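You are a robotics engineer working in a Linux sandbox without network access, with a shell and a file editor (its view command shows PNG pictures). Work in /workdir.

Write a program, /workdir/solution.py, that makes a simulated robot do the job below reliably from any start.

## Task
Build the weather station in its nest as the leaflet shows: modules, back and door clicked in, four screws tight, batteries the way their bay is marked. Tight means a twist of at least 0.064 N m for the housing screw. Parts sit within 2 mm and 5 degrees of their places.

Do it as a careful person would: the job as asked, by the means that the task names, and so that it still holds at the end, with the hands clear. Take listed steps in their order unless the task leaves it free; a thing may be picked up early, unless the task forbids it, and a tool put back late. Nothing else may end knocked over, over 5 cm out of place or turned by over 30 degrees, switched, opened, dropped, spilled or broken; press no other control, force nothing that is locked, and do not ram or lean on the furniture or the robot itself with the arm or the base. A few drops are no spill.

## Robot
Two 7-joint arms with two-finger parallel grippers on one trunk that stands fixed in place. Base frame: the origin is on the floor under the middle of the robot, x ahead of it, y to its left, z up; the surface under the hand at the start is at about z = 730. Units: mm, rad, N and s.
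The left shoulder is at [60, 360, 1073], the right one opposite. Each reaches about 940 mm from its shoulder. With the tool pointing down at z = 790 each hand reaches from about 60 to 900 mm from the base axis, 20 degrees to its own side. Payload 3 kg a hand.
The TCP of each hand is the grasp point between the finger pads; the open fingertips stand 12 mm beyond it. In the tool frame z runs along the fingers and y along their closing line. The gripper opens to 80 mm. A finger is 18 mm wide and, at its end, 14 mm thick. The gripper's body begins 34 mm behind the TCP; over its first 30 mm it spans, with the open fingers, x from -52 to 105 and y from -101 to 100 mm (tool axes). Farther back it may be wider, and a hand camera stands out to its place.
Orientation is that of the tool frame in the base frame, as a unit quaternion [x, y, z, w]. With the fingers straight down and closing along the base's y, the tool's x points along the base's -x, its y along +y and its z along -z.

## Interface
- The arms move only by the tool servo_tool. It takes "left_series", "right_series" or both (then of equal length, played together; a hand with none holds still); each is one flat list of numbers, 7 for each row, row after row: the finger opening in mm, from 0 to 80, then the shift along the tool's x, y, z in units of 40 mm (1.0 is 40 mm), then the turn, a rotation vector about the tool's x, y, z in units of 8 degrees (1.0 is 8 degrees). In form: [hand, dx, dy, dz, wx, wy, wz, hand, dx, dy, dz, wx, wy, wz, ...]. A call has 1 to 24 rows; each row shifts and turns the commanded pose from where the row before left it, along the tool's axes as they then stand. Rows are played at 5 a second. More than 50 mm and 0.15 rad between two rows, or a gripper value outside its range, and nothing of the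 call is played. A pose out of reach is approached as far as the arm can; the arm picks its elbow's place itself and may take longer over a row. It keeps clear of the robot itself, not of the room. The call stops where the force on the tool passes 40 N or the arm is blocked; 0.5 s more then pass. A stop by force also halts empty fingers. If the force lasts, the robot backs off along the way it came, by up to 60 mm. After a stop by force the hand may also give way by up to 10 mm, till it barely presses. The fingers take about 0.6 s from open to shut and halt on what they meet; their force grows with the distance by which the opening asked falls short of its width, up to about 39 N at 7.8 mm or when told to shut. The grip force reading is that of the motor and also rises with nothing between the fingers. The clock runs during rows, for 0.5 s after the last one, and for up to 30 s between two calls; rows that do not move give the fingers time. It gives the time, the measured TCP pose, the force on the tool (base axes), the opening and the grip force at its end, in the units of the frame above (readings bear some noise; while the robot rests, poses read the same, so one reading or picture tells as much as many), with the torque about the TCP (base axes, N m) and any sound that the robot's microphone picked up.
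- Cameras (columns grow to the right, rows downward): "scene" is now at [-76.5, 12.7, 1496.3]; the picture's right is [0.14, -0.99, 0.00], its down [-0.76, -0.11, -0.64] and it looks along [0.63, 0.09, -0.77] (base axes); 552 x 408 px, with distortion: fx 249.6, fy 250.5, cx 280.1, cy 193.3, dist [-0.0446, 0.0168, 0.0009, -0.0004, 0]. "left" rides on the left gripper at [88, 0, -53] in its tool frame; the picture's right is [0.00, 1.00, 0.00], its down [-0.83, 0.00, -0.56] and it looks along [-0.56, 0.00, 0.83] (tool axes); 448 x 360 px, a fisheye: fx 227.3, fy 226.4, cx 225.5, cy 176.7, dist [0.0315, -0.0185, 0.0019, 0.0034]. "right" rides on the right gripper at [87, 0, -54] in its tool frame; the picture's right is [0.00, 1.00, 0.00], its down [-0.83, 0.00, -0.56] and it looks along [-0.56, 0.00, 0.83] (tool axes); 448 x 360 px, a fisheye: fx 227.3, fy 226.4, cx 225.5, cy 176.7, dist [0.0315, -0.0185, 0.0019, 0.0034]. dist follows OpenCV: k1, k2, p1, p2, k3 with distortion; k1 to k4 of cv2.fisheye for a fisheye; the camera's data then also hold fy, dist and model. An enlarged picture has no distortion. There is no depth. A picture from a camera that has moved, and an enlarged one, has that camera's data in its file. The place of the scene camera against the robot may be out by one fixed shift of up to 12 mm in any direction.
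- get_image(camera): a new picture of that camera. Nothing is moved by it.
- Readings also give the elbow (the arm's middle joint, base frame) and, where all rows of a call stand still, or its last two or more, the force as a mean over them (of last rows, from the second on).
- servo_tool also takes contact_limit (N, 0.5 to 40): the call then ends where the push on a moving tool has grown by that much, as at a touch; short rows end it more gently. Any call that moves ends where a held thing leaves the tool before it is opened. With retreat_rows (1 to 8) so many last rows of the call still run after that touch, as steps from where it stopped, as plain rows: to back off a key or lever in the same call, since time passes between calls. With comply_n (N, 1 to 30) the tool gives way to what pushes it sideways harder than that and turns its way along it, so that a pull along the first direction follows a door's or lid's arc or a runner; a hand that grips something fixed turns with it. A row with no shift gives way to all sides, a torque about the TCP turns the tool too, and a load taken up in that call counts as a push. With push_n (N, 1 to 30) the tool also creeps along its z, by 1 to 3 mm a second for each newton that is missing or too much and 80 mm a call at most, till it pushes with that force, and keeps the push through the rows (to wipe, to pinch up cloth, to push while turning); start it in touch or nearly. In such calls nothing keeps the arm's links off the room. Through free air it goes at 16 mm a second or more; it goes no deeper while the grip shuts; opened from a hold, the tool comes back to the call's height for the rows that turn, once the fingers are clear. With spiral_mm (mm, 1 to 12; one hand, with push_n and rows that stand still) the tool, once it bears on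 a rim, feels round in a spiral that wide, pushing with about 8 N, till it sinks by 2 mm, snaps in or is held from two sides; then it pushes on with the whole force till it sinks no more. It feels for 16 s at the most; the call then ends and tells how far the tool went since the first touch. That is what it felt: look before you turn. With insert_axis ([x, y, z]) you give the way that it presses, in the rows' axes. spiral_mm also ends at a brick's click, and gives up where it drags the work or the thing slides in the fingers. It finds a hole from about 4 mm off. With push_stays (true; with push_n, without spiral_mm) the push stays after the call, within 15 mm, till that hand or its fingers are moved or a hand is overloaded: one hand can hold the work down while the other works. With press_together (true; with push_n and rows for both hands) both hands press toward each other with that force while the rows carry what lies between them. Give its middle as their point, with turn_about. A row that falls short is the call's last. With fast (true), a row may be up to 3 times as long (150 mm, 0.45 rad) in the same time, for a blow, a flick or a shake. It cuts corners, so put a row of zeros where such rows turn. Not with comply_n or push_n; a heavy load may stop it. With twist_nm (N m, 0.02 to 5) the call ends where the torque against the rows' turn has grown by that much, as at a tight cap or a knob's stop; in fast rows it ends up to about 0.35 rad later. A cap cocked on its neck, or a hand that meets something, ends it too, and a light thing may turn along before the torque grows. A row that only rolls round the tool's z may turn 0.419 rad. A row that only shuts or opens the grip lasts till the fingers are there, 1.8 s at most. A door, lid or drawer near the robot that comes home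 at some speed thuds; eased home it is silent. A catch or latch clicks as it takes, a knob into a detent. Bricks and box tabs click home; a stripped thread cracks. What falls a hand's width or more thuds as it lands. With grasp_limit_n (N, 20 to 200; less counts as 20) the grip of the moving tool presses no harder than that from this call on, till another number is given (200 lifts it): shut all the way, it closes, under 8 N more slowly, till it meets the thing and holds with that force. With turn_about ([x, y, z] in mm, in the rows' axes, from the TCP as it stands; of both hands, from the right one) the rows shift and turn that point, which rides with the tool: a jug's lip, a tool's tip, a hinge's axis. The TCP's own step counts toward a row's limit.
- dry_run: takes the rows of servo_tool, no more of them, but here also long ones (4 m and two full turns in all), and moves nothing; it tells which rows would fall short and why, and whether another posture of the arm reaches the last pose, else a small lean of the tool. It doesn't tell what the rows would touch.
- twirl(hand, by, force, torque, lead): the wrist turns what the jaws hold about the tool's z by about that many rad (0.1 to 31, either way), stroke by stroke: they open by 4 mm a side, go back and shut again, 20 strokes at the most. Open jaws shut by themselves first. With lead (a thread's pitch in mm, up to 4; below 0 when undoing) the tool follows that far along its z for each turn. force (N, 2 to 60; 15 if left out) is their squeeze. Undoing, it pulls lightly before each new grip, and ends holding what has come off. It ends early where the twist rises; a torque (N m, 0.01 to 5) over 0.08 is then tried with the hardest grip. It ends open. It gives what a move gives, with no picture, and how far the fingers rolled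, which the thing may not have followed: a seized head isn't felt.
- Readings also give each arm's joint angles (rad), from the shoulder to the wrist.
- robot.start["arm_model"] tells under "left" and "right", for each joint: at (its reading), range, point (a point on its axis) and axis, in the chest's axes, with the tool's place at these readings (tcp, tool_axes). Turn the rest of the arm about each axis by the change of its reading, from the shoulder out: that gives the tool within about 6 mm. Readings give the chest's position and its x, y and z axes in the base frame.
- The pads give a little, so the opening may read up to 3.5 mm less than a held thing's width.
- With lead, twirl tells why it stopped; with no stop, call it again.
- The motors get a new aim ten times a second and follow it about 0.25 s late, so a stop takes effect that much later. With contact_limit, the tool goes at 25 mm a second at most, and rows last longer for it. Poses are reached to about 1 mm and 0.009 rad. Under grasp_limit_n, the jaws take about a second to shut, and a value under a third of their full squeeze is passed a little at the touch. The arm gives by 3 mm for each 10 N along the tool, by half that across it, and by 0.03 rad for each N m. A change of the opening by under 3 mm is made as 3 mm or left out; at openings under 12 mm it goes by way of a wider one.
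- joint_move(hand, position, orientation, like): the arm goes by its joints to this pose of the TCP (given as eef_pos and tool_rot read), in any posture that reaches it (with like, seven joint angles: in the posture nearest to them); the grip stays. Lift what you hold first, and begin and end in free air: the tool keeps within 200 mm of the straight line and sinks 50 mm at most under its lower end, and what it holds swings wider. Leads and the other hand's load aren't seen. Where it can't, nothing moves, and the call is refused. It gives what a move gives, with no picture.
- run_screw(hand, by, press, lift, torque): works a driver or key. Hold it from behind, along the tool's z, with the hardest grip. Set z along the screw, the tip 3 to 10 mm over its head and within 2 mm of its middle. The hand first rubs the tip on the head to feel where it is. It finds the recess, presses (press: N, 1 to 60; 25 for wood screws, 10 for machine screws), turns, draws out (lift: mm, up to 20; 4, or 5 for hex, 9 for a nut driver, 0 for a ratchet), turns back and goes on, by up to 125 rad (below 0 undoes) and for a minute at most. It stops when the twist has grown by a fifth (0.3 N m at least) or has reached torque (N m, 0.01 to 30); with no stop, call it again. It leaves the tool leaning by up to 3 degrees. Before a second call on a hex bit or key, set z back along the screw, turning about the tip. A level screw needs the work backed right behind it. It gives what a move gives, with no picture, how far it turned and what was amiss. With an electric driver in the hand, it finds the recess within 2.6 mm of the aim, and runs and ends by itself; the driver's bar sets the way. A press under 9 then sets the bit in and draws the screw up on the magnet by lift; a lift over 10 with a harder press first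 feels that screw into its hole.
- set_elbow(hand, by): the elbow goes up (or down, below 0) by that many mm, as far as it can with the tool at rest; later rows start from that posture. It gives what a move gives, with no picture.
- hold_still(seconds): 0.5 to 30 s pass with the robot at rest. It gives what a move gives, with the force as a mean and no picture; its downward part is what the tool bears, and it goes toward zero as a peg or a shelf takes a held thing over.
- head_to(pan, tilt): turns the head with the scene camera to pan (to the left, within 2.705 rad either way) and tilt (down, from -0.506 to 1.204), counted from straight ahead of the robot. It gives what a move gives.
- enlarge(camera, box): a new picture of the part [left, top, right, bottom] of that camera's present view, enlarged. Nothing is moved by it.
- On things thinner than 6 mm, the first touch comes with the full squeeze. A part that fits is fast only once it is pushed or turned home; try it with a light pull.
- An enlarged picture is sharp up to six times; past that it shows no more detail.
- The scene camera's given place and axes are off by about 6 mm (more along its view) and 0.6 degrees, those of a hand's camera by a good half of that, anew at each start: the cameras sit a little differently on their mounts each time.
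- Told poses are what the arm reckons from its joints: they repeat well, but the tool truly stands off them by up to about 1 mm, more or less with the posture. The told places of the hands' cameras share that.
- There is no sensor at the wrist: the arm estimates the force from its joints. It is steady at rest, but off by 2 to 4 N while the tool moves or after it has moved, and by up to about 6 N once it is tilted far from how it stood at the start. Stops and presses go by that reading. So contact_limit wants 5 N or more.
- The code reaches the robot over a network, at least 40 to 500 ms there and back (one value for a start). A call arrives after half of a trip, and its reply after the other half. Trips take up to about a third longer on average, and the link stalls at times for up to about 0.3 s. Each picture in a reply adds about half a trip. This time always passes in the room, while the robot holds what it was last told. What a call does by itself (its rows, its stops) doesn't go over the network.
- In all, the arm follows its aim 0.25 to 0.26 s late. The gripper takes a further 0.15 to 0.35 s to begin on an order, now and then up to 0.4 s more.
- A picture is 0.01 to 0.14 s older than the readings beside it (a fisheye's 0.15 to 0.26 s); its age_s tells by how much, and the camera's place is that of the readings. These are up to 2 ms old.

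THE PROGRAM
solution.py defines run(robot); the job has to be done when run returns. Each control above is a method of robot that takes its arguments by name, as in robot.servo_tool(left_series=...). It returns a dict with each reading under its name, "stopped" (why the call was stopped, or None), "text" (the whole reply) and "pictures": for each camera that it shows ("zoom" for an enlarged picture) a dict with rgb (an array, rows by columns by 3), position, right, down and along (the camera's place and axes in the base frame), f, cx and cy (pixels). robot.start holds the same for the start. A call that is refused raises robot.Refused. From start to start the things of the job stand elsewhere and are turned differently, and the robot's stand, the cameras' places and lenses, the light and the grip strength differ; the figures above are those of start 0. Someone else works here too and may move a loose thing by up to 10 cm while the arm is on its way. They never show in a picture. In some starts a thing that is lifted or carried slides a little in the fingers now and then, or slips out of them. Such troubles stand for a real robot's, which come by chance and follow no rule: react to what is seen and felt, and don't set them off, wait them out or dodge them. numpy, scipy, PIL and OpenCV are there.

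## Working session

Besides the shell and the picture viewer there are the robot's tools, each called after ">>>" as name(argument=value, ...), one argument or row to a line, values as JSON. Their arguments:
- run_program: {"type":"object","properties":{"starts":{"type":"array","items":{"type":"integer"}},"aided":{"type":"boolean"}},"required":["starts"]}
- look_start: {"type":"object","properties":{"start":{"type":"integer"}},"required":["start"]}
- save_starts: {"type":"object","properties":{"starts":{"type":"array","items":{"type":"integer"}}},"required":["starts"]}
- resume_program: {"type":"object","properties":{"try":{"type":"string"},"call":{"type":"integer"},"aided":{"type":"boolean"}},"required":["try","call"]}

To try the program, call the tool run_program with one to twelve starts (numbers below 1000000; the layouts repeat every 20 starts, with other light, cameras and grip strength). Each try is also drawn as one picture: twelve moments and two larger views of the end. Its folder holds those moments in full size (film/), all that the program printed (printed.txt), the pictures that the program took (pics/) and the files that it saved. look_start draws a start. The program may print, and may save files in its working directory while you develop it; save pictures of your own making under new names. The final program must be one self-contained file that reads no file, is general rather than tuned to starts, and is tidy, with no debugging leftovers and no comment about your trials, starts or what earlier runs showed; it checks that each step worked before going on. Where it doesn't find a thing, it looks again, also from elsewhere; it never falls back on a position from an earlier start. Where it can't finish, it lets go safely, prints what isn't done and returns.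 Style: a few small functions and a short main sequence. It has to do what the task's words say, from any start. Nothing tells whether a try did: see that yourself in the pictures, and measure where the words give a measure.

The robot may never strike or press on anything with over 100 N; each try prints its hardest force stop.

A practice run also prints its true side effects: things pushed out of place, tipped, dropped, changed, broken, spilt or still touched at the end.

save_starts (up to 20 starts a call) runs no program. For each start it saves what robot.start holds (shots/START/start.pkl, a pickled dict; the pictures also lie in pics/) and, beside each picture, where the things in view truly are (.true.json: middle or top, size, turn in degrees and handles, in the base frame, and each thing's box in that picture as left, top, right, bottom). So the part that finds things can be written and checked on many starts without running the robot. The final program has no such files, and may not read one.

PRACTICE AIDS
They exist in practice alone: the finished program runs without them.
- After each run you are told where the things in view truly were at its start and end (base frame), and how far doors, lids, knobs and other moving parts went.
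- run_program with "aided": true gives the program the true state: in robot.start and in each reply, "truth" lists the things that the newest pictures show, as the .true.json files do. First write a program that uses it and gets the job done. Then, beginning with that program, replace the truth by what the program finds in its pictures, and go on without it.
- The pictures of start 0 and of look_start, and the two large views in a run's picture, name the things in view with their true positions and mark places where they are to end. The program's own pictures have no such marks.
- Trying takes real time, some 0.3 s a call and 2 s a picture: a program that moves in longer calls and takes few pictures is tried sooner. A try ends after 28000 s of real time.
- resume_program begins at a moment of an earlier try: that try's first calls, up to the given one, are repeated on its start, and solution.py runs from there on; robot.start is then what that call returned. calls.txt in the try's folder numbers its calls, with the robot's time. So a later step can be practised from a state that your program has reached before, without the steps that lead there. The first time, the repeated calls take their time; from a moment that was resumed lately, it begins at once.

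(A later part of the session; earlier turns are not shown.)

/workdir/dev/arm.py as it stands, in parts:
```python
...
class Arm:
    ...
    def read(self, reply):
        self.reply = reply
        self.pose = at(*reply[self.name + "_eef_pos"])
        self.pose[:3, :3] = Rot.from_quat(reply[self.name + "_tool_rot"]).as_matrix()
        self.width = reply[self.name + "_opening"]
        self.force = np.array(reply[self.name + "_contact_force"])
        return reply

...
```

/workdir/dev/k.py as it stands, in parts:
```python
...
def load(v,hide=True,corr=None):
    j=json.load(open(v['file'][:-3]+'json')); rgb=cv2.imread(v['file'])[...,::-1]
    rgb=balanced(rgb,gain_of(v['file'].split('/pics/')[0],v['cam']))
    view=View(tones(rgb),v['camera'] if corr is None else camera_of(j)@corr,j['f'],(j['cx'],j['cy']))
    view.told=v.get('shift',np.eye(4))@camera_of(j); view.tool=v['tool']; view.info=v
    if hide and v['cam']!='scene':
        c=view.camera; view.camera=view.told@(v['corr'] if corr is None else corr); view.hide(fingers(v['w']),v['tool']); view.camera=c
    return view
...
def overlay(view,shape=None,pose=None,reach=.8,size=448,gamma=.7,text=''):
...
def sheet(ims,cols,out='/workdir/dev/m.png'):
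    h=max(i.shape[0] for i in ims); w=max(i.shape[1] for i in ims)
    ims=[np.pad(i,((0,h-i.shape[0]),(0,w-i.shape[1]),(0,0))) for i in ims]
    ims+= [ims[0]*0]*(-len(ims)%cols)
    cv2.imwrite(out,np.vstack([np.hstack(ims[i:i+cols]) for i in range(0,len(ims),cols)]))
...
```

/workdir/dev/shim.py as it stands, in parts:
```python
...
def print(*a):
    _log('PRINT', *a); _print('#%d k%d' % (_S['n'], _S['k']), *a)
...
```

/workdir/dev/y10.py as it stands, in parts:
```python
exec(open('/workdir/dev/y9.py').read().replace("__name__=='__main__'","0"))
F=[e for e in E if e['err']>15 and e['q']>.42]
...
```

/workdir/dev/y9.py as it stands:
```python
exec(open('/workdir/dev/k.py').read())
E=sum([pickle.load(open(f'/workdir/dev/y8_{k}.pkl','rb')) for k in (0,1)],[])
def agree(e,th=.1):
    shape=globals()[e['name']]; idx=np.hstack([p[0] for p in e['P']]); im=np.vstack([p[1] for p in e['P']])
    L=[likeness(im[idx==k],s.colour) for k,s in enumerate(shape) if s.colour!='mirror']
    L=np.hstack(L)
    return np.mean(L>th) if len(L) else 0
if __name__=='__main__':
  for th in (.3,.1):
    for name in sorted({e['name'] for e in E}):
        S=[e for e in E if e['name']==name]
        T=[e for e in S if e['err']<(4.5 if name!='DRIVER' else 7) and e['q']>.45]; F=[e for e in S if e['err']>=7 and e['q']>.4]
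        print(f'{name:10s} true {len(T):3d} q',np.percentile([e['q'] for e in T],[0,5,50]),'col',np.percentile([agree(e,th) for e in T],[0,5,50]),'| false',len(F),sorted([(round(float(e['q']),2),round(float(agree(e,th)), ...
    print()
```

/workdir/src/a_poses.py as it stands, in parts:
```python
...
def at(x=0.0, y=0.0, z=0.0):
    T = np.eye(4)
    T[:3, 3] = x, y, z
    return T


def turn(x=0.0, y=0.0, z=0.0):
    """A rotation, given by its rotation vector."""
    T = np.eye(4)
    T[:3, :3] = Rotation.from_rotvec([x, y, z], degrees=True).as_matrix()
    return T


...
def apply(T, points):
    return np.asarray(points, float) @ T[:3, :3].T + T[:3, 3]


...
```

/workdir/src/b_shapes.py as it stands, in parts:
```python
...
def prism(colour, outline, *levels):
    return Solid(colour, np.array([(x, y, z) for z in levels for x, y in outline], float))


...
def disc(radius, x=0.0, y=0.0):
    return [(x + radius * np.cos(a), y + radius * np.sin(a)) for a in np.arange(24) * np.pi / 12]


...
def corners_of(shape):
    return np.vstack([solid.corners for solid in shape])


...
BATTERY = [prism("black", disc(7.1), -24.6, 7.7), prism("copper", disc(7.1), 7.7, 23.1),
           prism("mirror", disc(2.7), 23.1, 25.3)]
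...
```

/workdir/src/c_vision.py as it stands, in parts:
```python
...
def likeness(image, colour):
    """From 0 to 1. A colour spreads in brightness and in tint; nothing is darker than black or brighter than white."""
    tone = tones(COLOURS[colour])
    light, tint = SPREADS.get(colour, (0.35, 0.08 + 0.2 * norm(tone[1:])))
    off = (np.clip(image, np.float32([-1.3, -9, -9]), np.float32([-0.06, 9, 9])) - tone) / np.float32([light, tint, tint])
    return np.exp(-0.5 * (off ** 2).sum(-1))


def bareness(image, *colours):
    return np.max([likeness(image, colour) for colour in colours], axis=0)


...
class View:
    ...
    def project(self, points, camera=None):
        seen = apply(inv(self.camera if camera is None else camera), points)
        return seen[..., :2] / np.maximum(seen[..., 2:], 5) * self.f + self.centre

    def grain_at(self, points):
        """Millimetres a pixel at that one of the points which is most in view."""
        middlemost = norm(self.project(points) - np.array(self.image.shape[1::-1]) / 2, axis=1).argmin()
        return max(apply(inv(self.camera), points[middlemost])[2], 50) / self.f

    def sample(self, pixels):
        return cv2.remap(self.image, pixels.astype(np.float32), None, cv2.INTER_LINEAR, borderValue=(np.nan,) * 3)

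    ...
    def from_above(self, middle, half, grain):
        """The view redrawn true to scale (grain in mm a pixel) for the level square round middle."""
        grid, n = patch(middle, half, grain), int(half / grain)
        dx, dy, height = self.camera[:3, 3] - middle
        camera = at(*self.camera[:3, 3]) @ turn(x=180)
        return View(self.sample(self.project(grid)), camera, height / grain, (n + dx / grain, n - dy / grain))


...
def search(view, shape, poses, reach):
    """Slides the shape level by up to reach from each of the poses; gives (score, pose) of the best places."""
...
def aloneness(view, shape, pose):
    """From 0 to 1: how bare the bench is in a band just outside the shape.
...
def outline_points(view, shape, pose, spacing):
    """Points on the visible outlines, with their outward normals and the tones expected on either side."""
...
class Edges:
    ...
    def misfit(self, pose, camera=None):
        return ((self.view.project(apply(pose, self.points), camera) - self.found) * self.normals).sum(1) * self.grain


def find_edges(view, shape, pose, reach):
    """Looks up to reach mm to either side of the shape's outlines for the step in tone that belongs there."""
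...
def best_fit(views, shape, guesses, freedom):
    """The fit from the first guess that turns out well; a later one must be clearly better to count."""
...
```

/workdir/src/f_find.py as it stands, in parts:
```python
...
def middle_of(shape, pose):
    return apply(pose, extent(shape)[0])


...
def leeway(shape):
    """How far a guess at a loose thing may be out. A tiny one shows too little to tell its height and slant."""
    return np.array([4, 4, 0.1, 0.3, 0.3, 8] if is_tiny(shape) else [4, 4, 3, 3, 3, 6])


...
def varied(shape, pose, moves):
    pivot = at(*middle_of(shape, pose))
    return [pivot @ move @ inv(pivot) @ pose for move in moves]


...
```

View /workdir/dev/m.png

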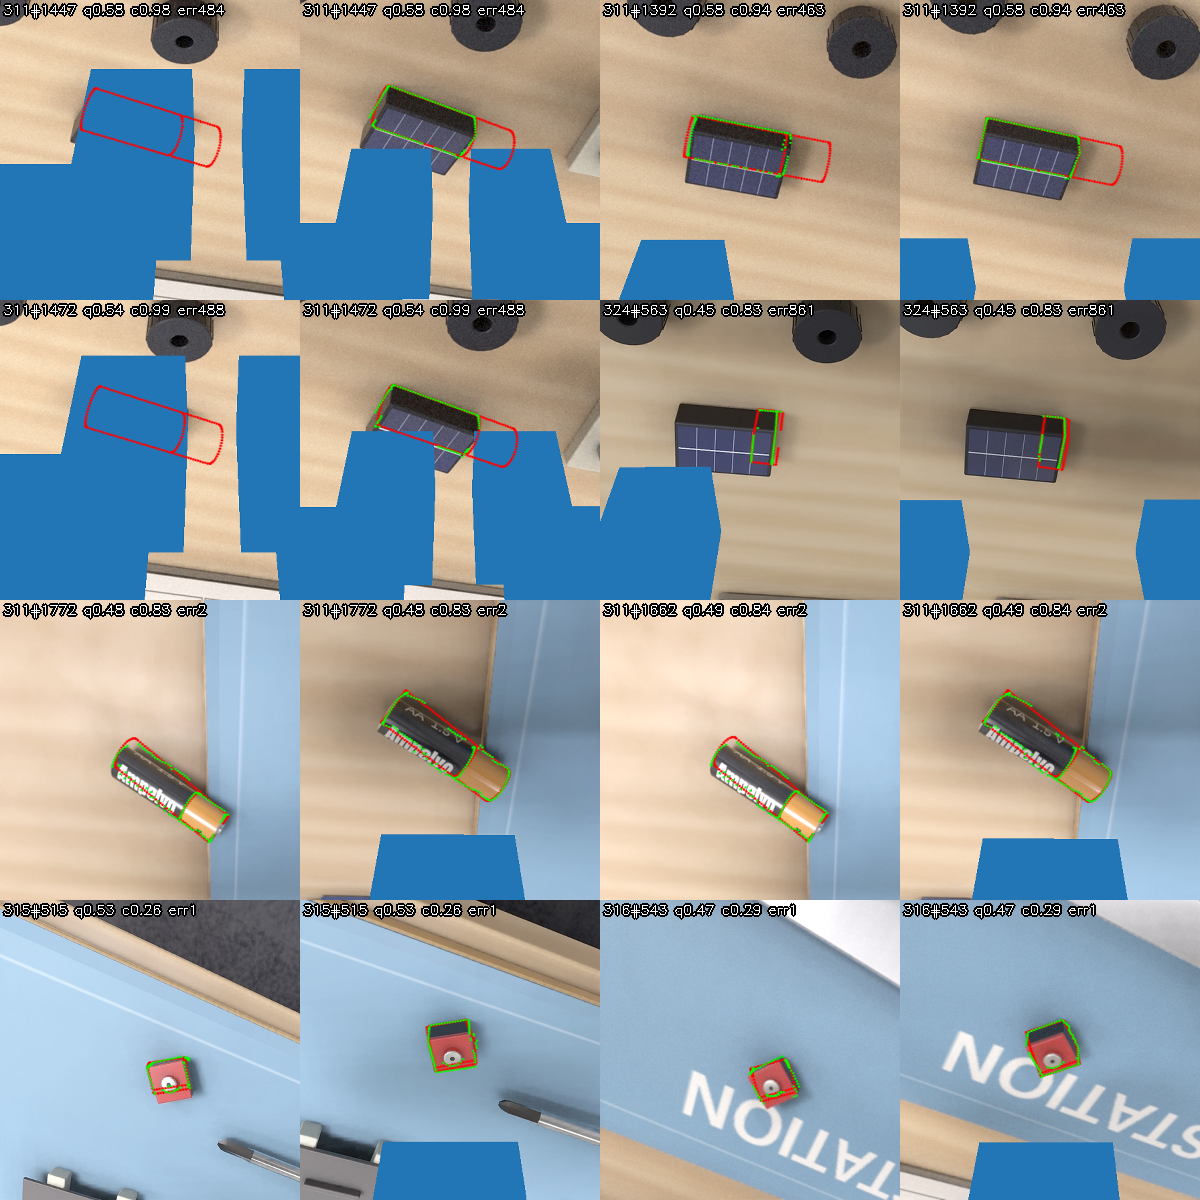

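```bash
cd /workdir && cat > dev/y11.py <<'E'
exec(open('/workdir/dev/y9.py').read().replace("__name__=='__main__'","0"))
def agree2(e,mode):
    shape=globals()[e['name']]; idx=np.hstack([p[0] for p in e['P']]); im=np.vstack([p[1] for p in e['P']])
    col=np.array([s.colour for s in shape])[idx]; S=[];W=[]
    for c in set(col)-{'mirror'}:
        p=im[col==c]; S.append(np.mean(likeness(p,c)>np.maximum(bareness(p,'mat','wood'),.1))); W.append(len(p))
    if not S: return 0
    S,W=np.array(S),np.array(W)/sum(W)
    if mode==0: return S[W>.15].min()
    return np.exp((np.log(S+.01)*W).sum())
for mode in (0,1):
    for name in sorted({e['name'] for e in E}):
        S=[e for e in E if e['name']==name]
        G={}
        for e in S: G.setdefault((e['run'],e['n']),[]).append(e)
        T=[max((e for e in g if e['err']<7),key=lambda e:e['q']*agree2(e,mode)) for g in G.values() if any(e['err']<7 and e['q']>.5 for e in g)]; F=[e for e in S if e['err']>=15 and e['q']>.4]
        print(f'{name:10s} true {len(T):3d} q',np.percentile([e['q'] for e in T],[0,5,50]),'col',np.percentile([agree2(e,mode) for e in T],[0,5,50]),'| false',len(F),sorted([(round(float(e['q']),2),round(float(agree2(e,mode)),2)) for e in F],key=lambda x:-x[0]*x[1])[:5])
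    print()
E
python3 dev/y11.py
```

```text
BACK       true  34 q [0.72 0.75 0.84] col [0.81 0.85 0.89] | false 0 []
BACKLIGHT  true  52 q [0.82 0.83 0.96] col [0.86 0.9  0.98] | false 0 []
BATTERY    true  74 q [0.51 0.56 0.71] col [0.55 0.57 0.65] | false 27 [(0.58, 0.8), (0.5, 0.69), (0.58, 0.54), (0.41, 0.75), (0.5, 0.55)]
BOARD      true  35 q [0.65 0.73 0.8 ] col [0.75 0.77 0.81] | false 0 []
DOOR       true  28 q [0.83 0.84 0.87] col [0.98 0.98 0.98] | false 0 []
DRIVER     true 108 q [0.61 0.64 0.74] col [0.77 0.78 0.86] | false 0 []
GLASS      true  41 q [0.65 0.85 0.92] col [0.81 0.82 0.89] | false 2 [(0.42, 0.48), (0.41, 0.49)]
KEYS       true  45 q [0.69 0.73 0.95] col [0.91 0.94 0.96] | false 56 [(0.45, 0.72), (0.59, 0.43), (0.61, 0.4), (0.65, 0.36), (0.62, 0.37)]
PRESSURE   true  53 q [0.84 0.87 0.96] col [0.58 0.84 0.94] | false 16 [(0.46, 0.67), (0.45, 0.65), (0.42, 0.67), (0.44, 0.31), (0.46, 0.23)]
RADIO      true  58 q [0.82 0.85 0.95] col [0.85 0.87 0.91] | false 3 [(0.42, 0.61), (0.47, 0.0), (0.47, 0.0)]
SPEAKER    true  44 q [0.63 0.77 0.83] col [0.18 0.2  0.68] | false 0 []

BACK       true  34 q [0.72 0.75 0.84] col [0.88 0.88 0.93] | false 0 []
BACKLIGHT  true  52 q [0.82 0.83 0.96] col [0.87 0.91 0.99] | false 0 []
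BATTERY    true  74 q [0.51 0.56 0.71] col [0.6  0.64 0.7 ] | false 27 [(0.58, 0.91), (0.58, 0.75), (0.5, 0.83), (0.5, 0.77), (0.54, 0.7)]
BOARD      true  35 q [0.65 0.73 0.8 ] col [0.75 0.78 0.8 ] | false 0 []
DOOR       true  28 q [0.83 0.84 0.87] col [0.99 0.99 0.99] | false 0 []
DRIVER     true 108 q [0.61 0.64 0.74] col [0.87 0.89 0.92] | false 0 []
GLASS      true  41 q [0.65 0.85 0.92] col [0.81 0.83 0.89] | false 2 [(0.42, 0.5), (0.41, 0.51)]
KEYS       true  45 q [0.69 0.73 0.95] col [0.92 0.95 0.97] | false 56 [(0.45, 0.73), (0.59, 0.44), (0.61, 0.41), (0.65, 0.37), (0.62, 0.38)]
PRESSURE   true  53 q [0.84 0.87 0.96] col [0.83 0.91 0.95] | false 16 [(0.42, 0.58), (0.46, 0.48), (0.44, 0.48), (0.45, 0.46), (0.42, 0.45)]
RADIO      true  58 q [0.82 0.85 0.95] col [0.9  0.94 0.97] | false 3 [(0.42, 0.51), (0.47, 0.11), (0.47, 0.05)]
SPEAKER    true  44 q [0.63 0.77 0.83] col [0.36 0.37 0.79] | false 0 []
```

```bash
cd /workdir && cat > dev/y12.py <<'E'
exec(open('/workdir/dev/k.py').read())
k=sys.argv[1]; E=pickle.load(open(f'/workdir/dev/y8_{k}.pkl','rb'))
for e in E:
    shape=globals()[e['name']]; e['res']=[]; e['alone']=[]
    for v in e['views']:
        v=load(v)
        try: e['res'].append(max([s for s,p in search(v,shape,[e['pose']],3)]+[0.]))
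        except Exception as x: e['res'].append(0); print(e['name'],x)
        e['alone'].append(aloneness(v,shape,e['pose']))
pickle.dump(E,open(f'/workdir/dev/y8_{k}.pkl','wb'))
E
(OMP_NUM_THREADS=1 timeout 570 python3 dev/y12.py 0 & OMP_NUM_THREADS=1 timeout 570 python3 dev/y12.py 1; wait) | sort | uniq -c
cat > dev/y13.py <<'E'
exec(open('/workdir/dev/y9.py').read().replace("__name__=='__main__'","0"))
for f in (lambda e:max(e['res']),lambda e:np.mean(e['alone']),lambda e:agree(e)*np.mean(e['alone'])):
    for name in sorted({e['name'] for e in E}):
        S=[e for e in E if e['name']==name]
        G={}
        for e in S: G.setdefault((e['run'],e['n']),[]).append(e)
        T=[max((e for e in g if e['err']<7),key=lambda e:e['q']*f(e)) for g in G.values() if any(e['err']<7 and e['q']>.5 for e in g)]; F=[e for e in S if e['err']>=15 and e['q']>.4]
        print(f'{name:10s} true {len(T):3d} q',np.percentile([e['q'] for e in T],[0,5,50]),'col',np.percentile([f(e) for e in T],[0,5,50]),'| false',len(F),sorted([(round(float(e['q']),2),round(float(f(e)),2)) for e in F],key=lambda x:-x[0]*x[1])[:5])
    print()
S=[e for e in E if e['name']=='SPEAKER' and '346' in e['run']][:12]
for e in S: print(e['n'],round(e['q'],2),e['pose'][2,2].round(1),np.round(e['res'],2),round(agree(e),2))
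E
python3 dev/y13.py
```

```text
BACK       true  34 q [0.72 0.75 0.84] col [0.2  0.22 0.24] | false 0 []
BACKLIGHT  true  52 q [0.82 0.83 0.96] col [0.28 0.35 0.47] | false 0 []
BATTERY    true  74 q [0.51 0.56 0.71] col [0.36 0.43 0.51] | false 27 [(0.5, 0.51), (0.58, 0.4), (0.58, 0.37), (0.5, 0.39), (0.5, 0.38)]
BOARD      true  35 q [0.65 0.73 0.8 ] col [0.26 0.28 0.29] | false 0 []
DOOR       true  28 q [0.83 0.84 0.87] col [0.75 0.8  0.84] | false 0 []
DRIVER     true 108 q [0.61 0.64 0.74] col [0.29 0.31 0.37] | false 0 []
GLASS      true  41 q [0.65 0.85 0.92] col [0.32 0.39 0.43] | false 2 [(0.42, 0.3), (0.41, 0.27)]
KEYS       true  45 q [0.69 0.73 0.95] col [0.37 0.41 0.65] | false 56 [(0.61, 0.71), (0.59, 0.71), (0.44, 0.71), (0.42, 0.6), (0.45, 0.46)]
PRESSURE   true  53 q [0.84 0.87 0.96] col [0.44 0.5  0.59] | false 16 [(0.44, 0.64), (0.42, 0.53), (0.47, 0.35), (0.46, 0.31), (0.44, 0.32)]
RADIO      true  58 q [0.82 0.85 0.95] col [0.42 0.53 0.64] | false 3 [(0.42, 0.29), (0.47, 0.17), (0.47, 0.0)]
SPEAKER    true  44 q [0.63 0.77 0.83] col [0.28 0.3  0.48] | false 0 []

BACK       true  34 q [0.72 0.75 0.84] col [0.76 0.83 0.93] | false 0 []
BACKLIGHT  true  52 q [0.78 0.8  0.91] col [0.  0.  0.8] | false 0 []
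BATTERY    true  74 q [0.51 0.56 0.71] col [0.62 0.77 0.9 ] | false 27 [(0.5, 0.98), (0.54, 0.88), (0.58, 0.81), (0.58, 0.72), (0.5, 0.81)]
BOARD      true  35 q [0.65 0.73 0.8 ] col [0.75 0.85 0.91] | false 0 []
DOOR       true  28 q [0.83 0.84 0.87] col [0.82 0.85 0.9 ] | false 0 []
DRIVER     true 108 q [0.61 0.64 0.74] col [0.76 0.78 0.85] | false 0 []
GLASS      true  41 q [0.65 0.85 0.92] col [0.3  0.67 0.77] | false 2 [(0.42, 0.72), (0.41, 0.7)]
KEYS       true  45 q [0.69 0.73 0.95] col [0.2  0.21 0.87] | false 56 [(0.61, 0.96), (0.63, 0.92), (0.62, 0.92), (0.61, 0.92), (0.59, 0.94)]
PRESSURE   true  53 q [0.84 0.87 0.96] col [0.77 0.86 0.96] | false 16 [(0.47, 0.94), (0.44, 1.0), (0.46, 0.91), (0.44, 0.95), (0.46, 0.9)]
RADIO      true  58 q [0.82 0.85 0.95] col [0.08 0.84 0.96] | false 3 [(0.47, 0.71), (0.42, 0.58), (0.47, 0.38)]
SPEAKER    true  44 q [0.63 0.77 0.83] col [0.88 0.93 1.  ] | false 0 []

BACK       true  34 q [0.72 0.75 0.84] col [0.7  0.78 0.84] | false 0 []
BACKLIGHT  true  52 q [0.78 0.8  0.91] col [0.   0.   0.79] | false 0 []
BATTERY    true  74 q [0.51 0.56 0.71] col [0.5  0.54 0.64] | false 27 [(0.54, 0.87), (0.58, 0.79), (0.5, 0.8), (0.5, 0.79), (0.58, 0.68)]
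BOARD      true  35 q [0.65 0.73 0.8 ] col [0.66 0.68 0.74] | false 0 []
DOOR       true  28 q [0.83 0.84 0.87] col [0.81 0.83 0.88] | false 0 []
DRIVER     true 108 q [0.61 0.64 0.74] col [0.68 0.71 0.77] | false 0 []
GLASS      true  41 q [0.65 0.85 0.92] col [0.27 0.57 0.67] | false 2 [(0.42, 0.36), (0.41, 0.35)]
KEYS       true  45 q [0.69 0.73 0.95] col [0.2  0.21 0.82] | false 56 [(0.45, 0.63), (0.61, 0.39), (0.59, 0.4), (0.63, 0.32), (0.62, 0.31)]
PRESSURE   true  53 q [0.84 0.87 0.96] col [0.74 0.79 0.9 ] | false 16 [(0.45, 0.58), (0.46, 0.56), (0.41, 0.62), (0.45, 0.53), (0.44, 0.49)]
RADIO      true  58 q [0.82 0.85 0.95] col [0.07 0.8  0.92] | false 3 [(0.42, 0.34), (0.47, 0.24), (0.47, 0.19)]
SPEAKER    true  44 q [0.63 0.77 0.83] col [0.73 0.79 0.88] | false 0 []

247 0.84 1.0 [0.38 0.34] 0.91
279 0.79 -1.0 [0.46 0.37] 0.79
279 0.65 -0.8 [0.45 0.38] 0.76
338 0.88 -1.0 [0.43 0.33] 0.74
338 0.88 -1.0 [0.42 0.33] 0.73
338 0.63 -0.8 [0.43 0.37] 0.72
338 0.87 1.0 [0.49 0.47] 0.9
398 0.87 -1.0 [0.42 0.35] 0.74
398 0.87 -1.0 [0.42 0.35] 0.75
398 0.63 -0.8 [0.42 0.38] 0.7
398 0.84 1.0 [0.49 0.47] 0.9
457 0.85 -1.0 [0.41 0.36] 0.75
```

```bash
cd /workdir && cat > dev/y14.py <<'E'
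exec(open('/workdir/dev/y9.py').read().replace("__name__=='__main__'","0"))
B=sorted([e for e in E if e['name']=='BATTERY' and e['err']<5 and e['q']>.45 and e['run'][:3]!='057'],key=lambda e:e['q'])
print(np.round([e['q'] for e in B],2))
ims=[]
for e in B[:4]+[B[len(B)//3],B[len(B)//2]]:
    for v in e['views'][:2]:
        v=load(v); w=v.from_above(middle_of(BATTERY,e['pose']),34,v.grain_at(e['pose'][None,:3,3]))
        ims.append(overlay(w,BATTERY,e['pose'],.8,size=420,text=f"{e['run'][9:]}#{e['n']} q{e['q']:.2f} c{agree(e):.2f} err{e['err']:.1f}"))
sheet(ims,4)
E
python3 dev/y14.py
```

```text
[0.51 0.55 0.56 0.56 0.56 0.57 0.57 0.57 0.58 0.58 0.58 0.59 0.59 0.6  0.6  0.61 0.61 0.61 0.61 0.62 0.63 0.64 0.65 0.65 0.65 0.65 0.65 0.65 0.66 0.66 0.66 0.66 0.66 0.67 0.67 0.67 0.68
 0.69 0.7  0.7  0.7  0.7  0.73 0.74 0.74 0.74 0.75 0.76 0.76 0.77 0.77 0.77 0.78 0.79 0.81]
```

View /workdir/dev/m.png

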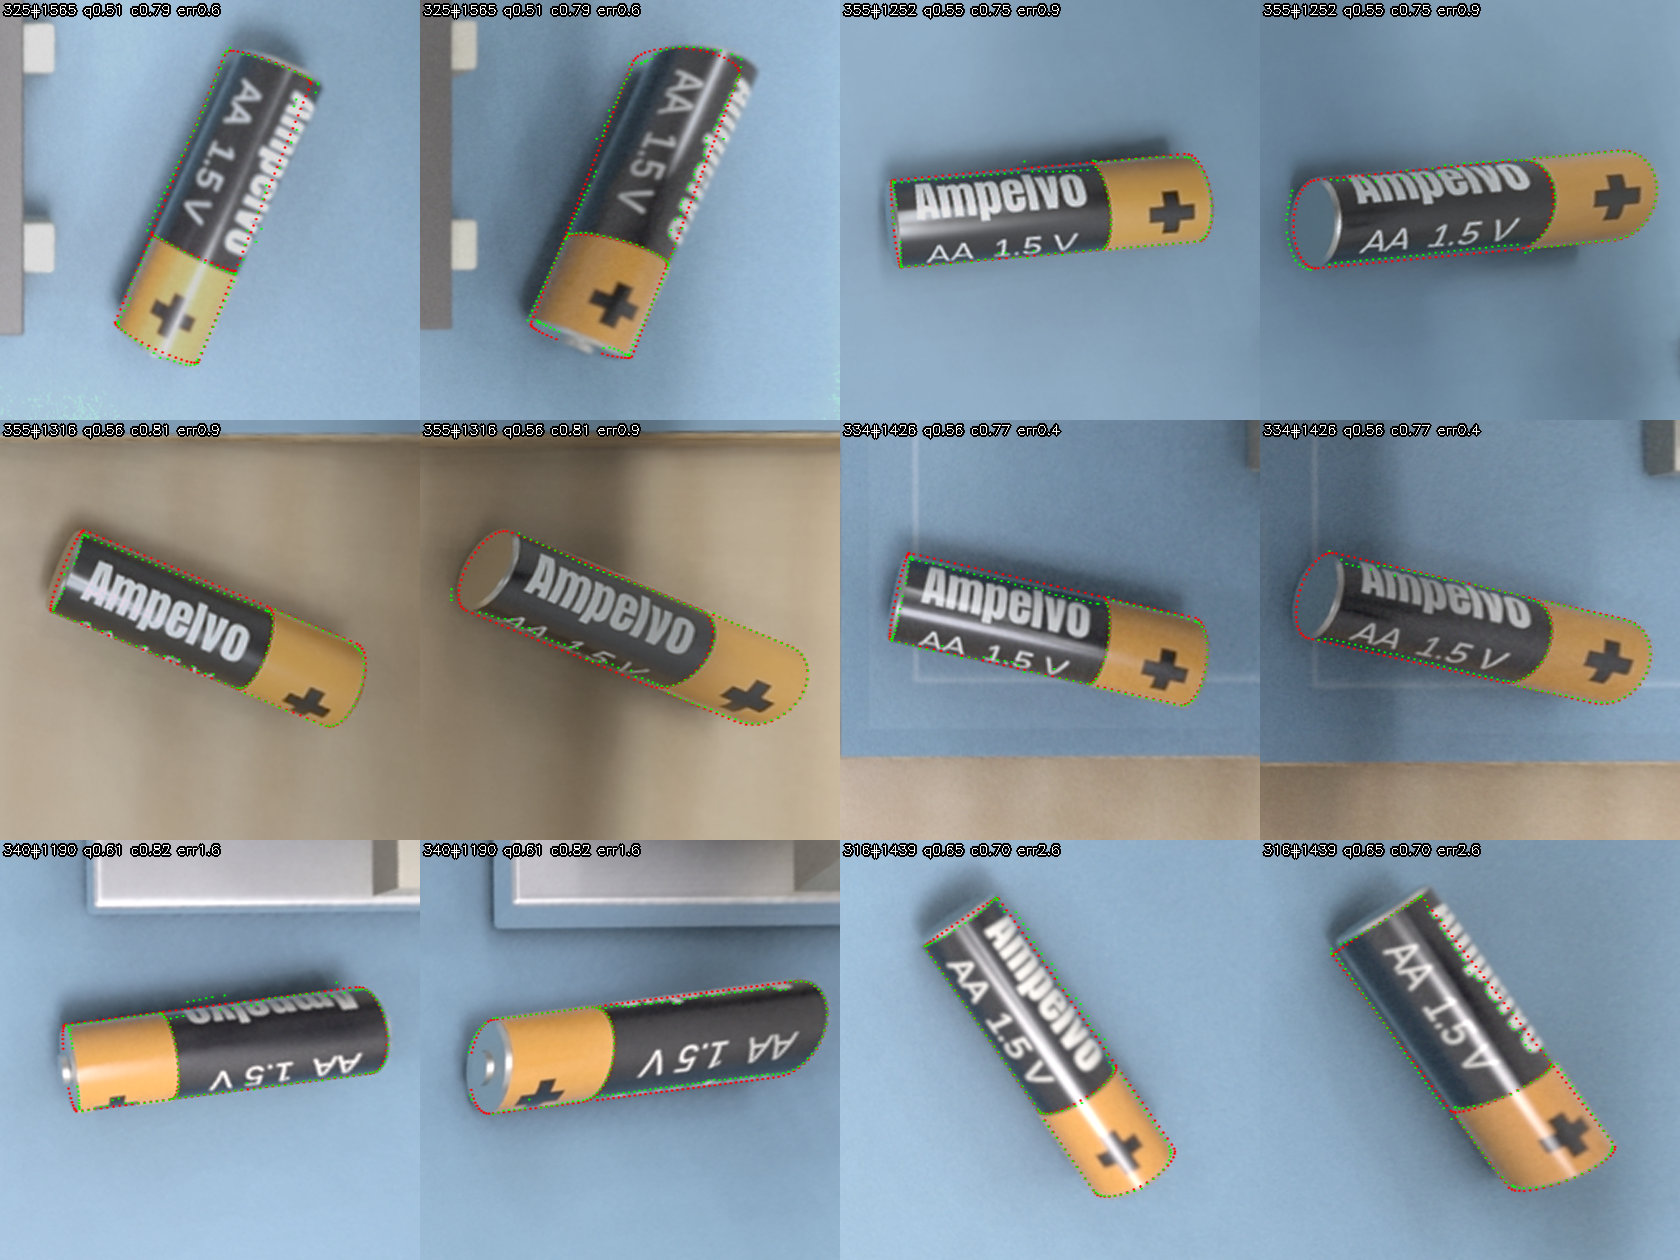

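```bash
cd /workdir && cat > dev/y15.py <<'E'
exec(open('/workdir/dev/k.py').read())
BATTERY[:]=[prism("black", disc(7.1), -24.6, 7.7), prism("copper", disc(7.1), 7.7, 23.1), prism("mirror", disc(7.1), -24.6), prism("mirror", disc(7.1), 23.1), prism("mirror", disc(2.7), 23.1, 25.3)]
k=sys.argv[1]; E=pickle.load(open(f'/workdir/dev/y8_{k}.pkl','rb'))
for e in E:
    shape=globals()[e['name']]; V=[load(v) for v in e['views']]; pose=e['pose']
    if e['name']=='BATTERY':
        moves = [at(), at(4), at(-4), at(0, 4), at(0, -4), turn(z=12), turn(z=-12)]
        pose,q=best_fit(V,shape,varied(shape,pose,moves),leeway(shape))
    S={}
    for v in V:
        g=v.grain_at(apply(pose,corners_of(shape)))
        pts,nr,ins,outs=outline_points(v,shape,pose,4*g)
        if not len(pts): continue
        ed=find_edges(v,shape,pose,.8); hit={tuple(p) for p in ed.points[abs(ed.misfit(pose))<.25+g/2]}
        vis=np.isfinite(v.sample(v.project(apply(pose,pts))[None])[0,:,0])
        for p,i in zip(pts[vis],ins[vis]):
            s=S.setdefault(tuple(i),[0,0]); s[0]+=tuple(p) in hit; s[1]+=1
    e['S']=np.array(list(S.values())+[[0,1]]*(not S))
pickle.dump(E,open(f'/workdir/dev/y8_{k}.pkl','wb'))
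E
(OMP_NUM_THREADS=1 timeout 570 python3 dev/y15.py 0 & OMP_NUM_THREADS=1 timeout 570 python3 dev/y15.py 1; wait) | sort | uniq -c
cat > dev/y13.py <<'E'
exec(open('/workdir/dev/y9.py').read().replace("__name__=='__main__'","0"))
def geo(e,p):
    h,n=e['S'].T; w=n**p; return np.exp((np.log((h+.5)/(n+1))*w).sum()/w.sum())
for nm,f in dict(plain=lambda e:e['S'][:,0].sum()/e['S'][:,1].sum(),geo1=lambda e:geo(e,1),geo5=lambda e:geo(e,.5),both=lambda e:geo(e,.5)*min(1,agree(e)/.7),plainc=lambda e:e['S'][:,0].sum()/e['S'][:,1].sum()*min(1,agree(e)/.7)).items():
    print(nm)
    for name in sorted({e['name'] for e in E}):
        S=[e for e in E if e['name']==name]
        G={}
        for e in S: G.setdefault((e['run'],e['n']),[]).append(e)
        T=[max((e for e in g if e['err']<7),key=f) for g in G.values() if any(e['err']<7 and e['q']>.45 for e in g)]; F=[e for e in S if e['err']>=15]
        print(f'  {name:10s} true {len(T):3d}',np.percentile([f(e) for e in T],[0,2,5,50]),'| false',len(F),np.sort([f(e) for e in F])[::-1][:6])
E
python3 dev/y13.py
```

```text
plain
  BACK       true  34 [0.74 0.75 0.76 0.84] | false 0 []
  BACKLIGHT  true  52 [0.78 0.79 0.79 0.9 ] | false 3 [0.35 0.24 0.23]
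  BATTERY    true  77 [0.58 0.62 0.65 0.72] | false 90 [0.56 0.52 0.49 0.48 0.44 0.43]
  BOARD      true  35 [0.68 0.73 0.76 0.8 ] | false 0 []
  DOOR       true  28 [0.86 0.86 0.87 0.88] | false 0 []
  DRIVER     true 108 [0.61 0.63 0.66 0.73] | false 7 [0.22 0.17 0.14 0.12 0.11 0.1 ]
  GLASS      true  41 [0.67 0.74 0.86 0.93] | false 12 [0.31 0.3  0.3  0.27 0.23 0.2 ]
  KEYS       true  45 [0.71 0.72 0.74 0.93] | false 66 [0.68 0.68 0.68 0.67 0.67 0.66]
  PRESSURE   true  53 [0.87 0.88 0.88 0.94] | false 31 [0.51 0.48 0.48 0.48 0.47 0.46]
  RADIO      true  58 [0.79 0.85 0.87 0.95] | false 22 [0.49 0.49 0.44 0.41 0.41 0.38]
  SPEAKER    true  44 [0.65 0.77 0.8  0.86] | false 0 []
geo1
  BACK       true  34 [0.71 0.73 0.74 0.84] | false 0 []
  BACKLIGHT  true  52 [0.77 0.77 0.78 0.89] | false 3 [0.18 0.13 0.12]
  BATTERY    true  77 [0.56 0.58 0.61 0.71] | false 90 [0.48 0.42 0.38 0.38 0.38 0.38]
  BOARD      true  35 [0.68 0.73 0.76 0.79] | false 0 []
  DOOR       true  28 [0.86 0.86 0.87 0.88] | false 0 []
  DRIVER     true 108 [0.57 0.6  0.62 0.71] | false 7 [0.16 0.16 0.14 0.11 0.1  0.09]
  GLASS      true  41 [0.67 0.74 0.85 0.93] | false 12 [0.3  0.3  0.26 0.25 0.2  0.2 ]
  KEYS       true  45 [0.71 0.72 0.74 0.93] | false 66 [0.68 0.67 0.67 0.67 0.66 0.66]
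  PRESSURE   true  53 [0.81 0.86 0.86 0.94] | false 31 [0.5  0.47 0.46 0.45 0.45 0.45]
  RADIO      true  58 [0.79 0.84 0.86 0.95] | false 22 [0.48 0.44 0.4  0.4  0.37 0.35]
  SPEAKER    true  44 [0.65 0.76 0.79 0.85] | false 0 []
geo5
  BACK       true  34 [0.76 0.77 0.78 0.86] | false 0 []
  BACKLIGHT  true  52 [0.73 0.74 0.74 0.86] | false 3 [0.09 0.07 0.06]
  BATTERY    true  77 [0.58 0.61 0.64 0.72] | false 90 [0.45 0.41 0.39 0.39 0.38 0.37]
  BOARD      true  35 [0.69 0.73 0.75 0.8 ] | false 0 []
  DOOR       true  28 [0.86 0.86 0.87 0.88] | false 0 []
  DRIVER     true 108 [0.55 0.58 0.6  0.67] | false 7 [0.16 0.14 0.13 0.12 0.09 0.09]
  GLASS      true  41 [0.7  0.76 0.82 0.93] | false 12 [0.29 0.26 0.22 0.21 0.21 0.2 ]
  KEYS       true  45 [0.71 0.72 0.74 0.93] | false 66 [0.68 0.67 0.67 0.67 0.66 0.66]
  PRESSURE   true  53 [0.74 0.85 0.86 0.93] | false 31 [0.49 0.47 0.46 0.46 0.45 0.45]
  RADIO      true  58 [0.78 0.83 0.85 0.94] | false 22 [0.49 0.44 0.4  0.4  0.35 0.35]
  SPEAKER    true  44 [0.66 0.77 0.8  0.86] | false 0 []
both
  BACK       true  34 [0.76 0.77 0.78 0.86] | false 0 []
  BACKLIGHT  true  52 [0.73 0.74 0.74 0.86] | false 3 [0.05 0.04 0.04]
  BATTERY    true  77 [0.58 0.6  0.63 0.72] | false 90 [0.41 0.37 0.36 0.35 0.33 0.33]
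  BOARD      true  35 [0.69 0.73 0.75 0.8 ] | false 0 []
  DOOR       true  28 [0.86 0.86 0.87 0.88] | false 0 []
  DRIVER     true 108 [0.55 0.58 0.6  0.67] | false 7 [0.16 0.14 0.1  0.09 0.08 0.07]
  GLASS      true  41 [0.7  0.76 0.82 0.93] | false 12 [0.2  0.19 0.17 0.17 0.16 0.16]
  KEYS       true  45 [0.71 0.72 0.74 0.93] | false 66 [0.35 0.35 0.34 0.34 0.34 0.33]
  PRESSURE   true  53 [0.74 0.85 0.86 0.93] | false 31 [0.44 0.44 0.44 0.37 0.33 0.32]
  RADIO      true  58 [0.78 0.83 0.85 0.94] | false 22 [0.4  0.39 0.36 0.36 0.35 0.35]
  SPEAKER    true  44 [0.66 0.77 0.8  0.86] | false 0 []
plainc
  BACK       true  34 [0.74 0.75 0.76 0.84] | false 0 []
  BACKLIGHT  true  52 [0.78 0.79 0.79 0.9 ] | false 3 [0.21 0.15 0.14]
  BATTERY    true  77 [0.58 0.61 0.64 0.72] | false 90 [0.56 0.49 0.48 0.44 0.43 0.42]
  BOARD      true  35 [0.68 0.73 0.76 0.8 ] | false 0 []
  DOOR       true  28 [0.86 0.86 0.87 0.88] | false 0 []
  DRIVER     true 108 [0.61 0.63 0.66 0.73] | false 7 [0.22 0.16 0.1  0.1  0.09 0.08]
  GLASS      true  41 [0.67 0.74 0.86 0.93] | false 12 [0.23 0.22 0.22 0.21 0.19 0.17]
  KEYS       true  45 [0.71 0.72 0.74 0.93] | false 66 [0.35 0.35 0.34 0.34 0.34 0.33]
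  PRESSURE   true  53 [0.87 0.88 0.88 0.94] | false 31 [0.48 0.45 0.44 0.44 0.4  0.34]
  RADIO      true  58 [0.79 0.85 0.87 0.95] | false 22 [0.41 0.4  0.37 0.37 0.36 0.34]
  SPEAKER    true  44 [0.65 0.77 0.8  0.86] | false 0 []
```

```bash
cd /workdir && wc -l src/*.py && cat src/a_*.py src/b_*.py
```

```text
   73 src/a_poses.py
   99 src/b_shapes.py
  285 src/c_vision.py
  107 src/d_parts.py
  299 src/e_robot.py
  197 src/f_find.py
  286 src/g_handle.py
  151 src/h_job.py
 1497 total
import contextlib
import copy
import itertools
from dataclasses import dataclass

import cv2
import numpy as np
from scipy.ndimage import gaussian_filter1d
from scipy.spatial.transform import Rotation

inv, norm = np.linalg.inv, np.linalg.norm


class Trouble(Exception):
    """A step did not work out, and may be tried again."""


class Lost(Exception):
    """The job can't go on."""


# ------------------------------------------------- poses: 4x4, in mm and degrees

def at(x=0.0, y=0.0, z=0.0):
    T = np.eye(4)
    T[:3, 3] = x, y, z
    return T


def turn(x=0.0, y=0.0, z=0.0):
    """A rotation, given by its rotation vector."""
    T = np.eye(4)
    T[:3, :3] = Rotation.from_rotvec([x, y, z], degrees=True).as_matrix()
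    return T


def nudge(six):
    return at(*six[:3]) @ turn(*six[3:])


def rotvec(T):
    return Rotation.from_matrix(T[:3, :3]).as_rotvec(degrees=True)


def apply(T, points):
    return np.asarray(points, float) @ T[:3, :3].T + T[:3, 3]


def wrap(angle, middle=0.0):
    return (angle - middle + 180) % 360 - 180 + middle


def lean_and_yaw(T):
    """Splits a rotation into a yaw and a following lean about a level axis."""
    axis = np.cross([0, 0, 1], T[:3, 2])
    lean = axis / (norm(axis) + 1e-9) * np.degrees(np.arctan2(norm(axis), T[2, 2]))
    rest = turn(*-lean) @ T
    return lean, np.degrees(np.arctan2(rest[1, 0], rest[0, 0]))


def yaw_of(tool):
    return lean_and_yaw(tool @ DOWN)[1]


def hand_at(point, yaw):
    """The tool pointing down; at yaw 0 it closes along y, its camera toward the robot."""
    return at(*point) @ turn(z=yaw) @ DOWN


DOWN = turn(y=180)
UP = np.array([0.0, 0.0, 1.0])


# ------------------------------------------------- what things look like
# A shape is a list of convex solids of one colour each. Its frame is the station's (y along
# it toward the battery bay, z up), with the origin in the middle of its underside.

COLOURS = dict(black=(44, 44, 46), grey=(90, 88, 89), white=(213, 215, 216), steel=(144, 146, 147),
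               brass=(172, 170, 149), copper=(184, 134, 85), orange=(137, 79, 46), red=(166, 80, 79),
               pink=(230, 173, 189), yellow=(230, 186, 92), green=(48, 100, 63), blue=(54, 77, 144),
               zinc=(112, 118, 130), nickel=(125, 123, 120), cream=(216, 212, 200), mat=(125, 162, 195),
               wood=(218, 190, 152), mirror=(np.nan,) * 3)
SPREADS = dict(black=(0.3, 0.25), white=(0.2, 0.08), nickel=(0.22, 0.1), cream=(0.16, 0.08), mat=(0.4, 0.065),
               wood=(0.4, 0.065))
BENCH = "mat", "wood", "cream"


@dataclass
class Solid:
    colour: str
    corners: np.ndarray


def prism(colour, outline, *levels):
    return Solid(colour, np.array([(x, y, z) for z in levels for x, y in outline], float))


def lathe(colour, *rings, squareness=2.0):
    """A round solid, or a squarish one, through rings of (radius, z)."""
    section = np.array(disc(1)) / norm(disc(1), squareness, axis=1, keepdims=True)
    return Solid(colour, np.array([(x, y, z) for radius, z in rings for x, y in radius * section]))


def tin(outline, bottom, top):
    """A metal body: its sides mirror what is near, so only its top has a known look."""
    return [prism("mirror", outline, bottom, top), prism("steel", outline, top)]


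def rect(width, length, x=0.0, y=0.0):
    return [(x + i * width / 2, y + j * length / 2) for i in (-1, 1) for j in (-1, 1)]


def disc(radius, x=0.0, y=0.0):
    return [(x + radius * np.cos(a), y + radius * np.sin(a)) for a in np.arange(24) * np.pi / 12]


def mirrored(half):
    return [(side * x, y) for x, y in half for side in (-1, 1)]


def socket(colour, width, length, y):
    """The four walls on the board round a module of this size."""
    walls = [rect(width + 4, 1.5, 0, y + side * (length / 2 + 1.25)) for side in (-1, 1)]
    walls += [rect(1.5, length + 4, side * (width / 2 + 1.25), y) for side in (-1, 1)]
    return [prism(colour, wall, 1.6, 5.3) for wall in walls]


def corners_of(shape):
    return np.vstack([solid.corners for solid in shape])


HOLES = [(-28, -96), (28, -96), (-18, 106), (18, 106)]
CASE = mirrored([(6, -117.4), (17, -116.1), (29, -113.4), (40.5, -109.3), (42.3, -106.3), (29.3, 112.2),
                 (28.2, 116.2), (23, 117.5)])
PANEL = mirrored([(24.9, -76.8), (17.4, 76.8)])

FRONT = ([prism("grey", CASE, 3, 13.7)] + [prism("grey", disc(3.8, *hole), 14, 31.9) for hole in HOLES]
         + [prism("yellow", disc(2.85, *hole), 31.9) for hole in HOLES])
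NEST = [prism("white", rect(111, 259), -2.6, 0)] + FRONT
FLOOR = [prism("black", rect(130, 1600, -273), -15)]
GLASS = [prism("mirror", PANEL, 0, 3), prism("black", PANEL, 3), prism("pink", rect(42.2, 5.2, 0, -71.6), 3),
         prism("white", rect(14.1, 30.1, 0, -35), 3)]
BACKLIGHT = [prism("white", PANEL, 0, 3), prism("yellow", rect(43.8, 6.1, 0, -74.2), 3)]
SPEAKER = [prism("brass", disc(13), 0, 2.8), *tin(disc(7.4), 2.8, 13), prism("black", disc(4.9), 13)]
BOARD = [prism("green", rect(55, 146), 0, 1.6), prism("black", rect(12, 12, 0, 55), 1.6, 2.4),
         *socket("white", 14, 14, -56), *socket("white", 30, 18, -28.1), *socket("black", 40, 12, 1),
         *tin(rect(18, 18, 0, 26), 1.6, 11.5)]
PRESSURE = [prism("black", rect(13.8, 13.8), 0, 7.8), prism("red", rect(13.8, 13.8), 7.8, 9.3),
            *tin(disc(3), 9.3, 11.5)]
RADIO = [prism("black", rect(29.8, 17.8), 0, 6.2), prism("blue", rect(29.8, 17.8), 6.2, 7.7),
         *tin(rect(11, 10, -6.5), 7.7, 10.8), prism("mirror", rect(6, 17, 9), 7.7, 14)]
KEYS = [prism("orange", rect(39.4, 11.8), 0, 12.6)] + [prism("orange", rect(6, 6, 9.75 * k - 14.6), 12.6, 20.5)
                                                       for k in range(4)]
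BACK = [prism("grey", CASE, 0, 22.2), prism("white", rect(34.1, 50.2, 0, -51.9), 24),
        prism("black", rect(39, 59.8, 0, 67), 24)] + [prism("black", disc(2.3, *hole), 24) for hole in HOLES]
SCREW = [lathe("zinc", (1.15, 0), (1.9, 0.9), (1.9, 11.8)), lathe("zinc", (3.5, 11.8), (3.5, 15), (2.8, 16))]
RACKED = [prism("nickel", disc(1.9), 7, 11.8), Solid("nickel", SCREW[1].corners)]
BATTERY = [prism("black", disc(7.1), -24.6, 7.7), prism("copper", disc(7.1), 7.7, 23.1),
           prism("mirror", disc(2.7), 23.1, 25.3)]
DOOR = [prism("grey", rect(37.8, 58.9), 0, 2), prism("grey", rect(2.5, 24), 2, 6)]
DRIVER = [lathe("black", (0.6, 0), (2.6, 4), (2.6, 14)), prism("steel", disc(2.75), 14, 103),
          lathe("yellow", (11, 103), (12.4, 106), (12.6, 112), (12.3, 126), squareness=2.6),
          lathe("grey", (12.3, 126), (15.5, 145), (15.9, 155), (15.9, 187), squareness=2.6),
          lathe("yellow", (15.9, 187), (15.7, 196), (12.2, 201), (7, 203), squareness=2.6)]


def fingers(opening):
    """What the hand itself hides from its camera, in the tool frame."""
    pads = [rect(19, 16, 0, side * (opening / 2 + 7.5)) for side in (-1, 1)]
    arms = [rect(24, 36, 0, side * (opening / 2 + 23)) for side in (-1, 1)]
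    return ([prism("black", pad, -8, 12.5) for pad in pads] + [prism("steel", arm, -34, -6) for arm in arms]
            + [prism("steel", rect(40, 200), -40, -33)])
```

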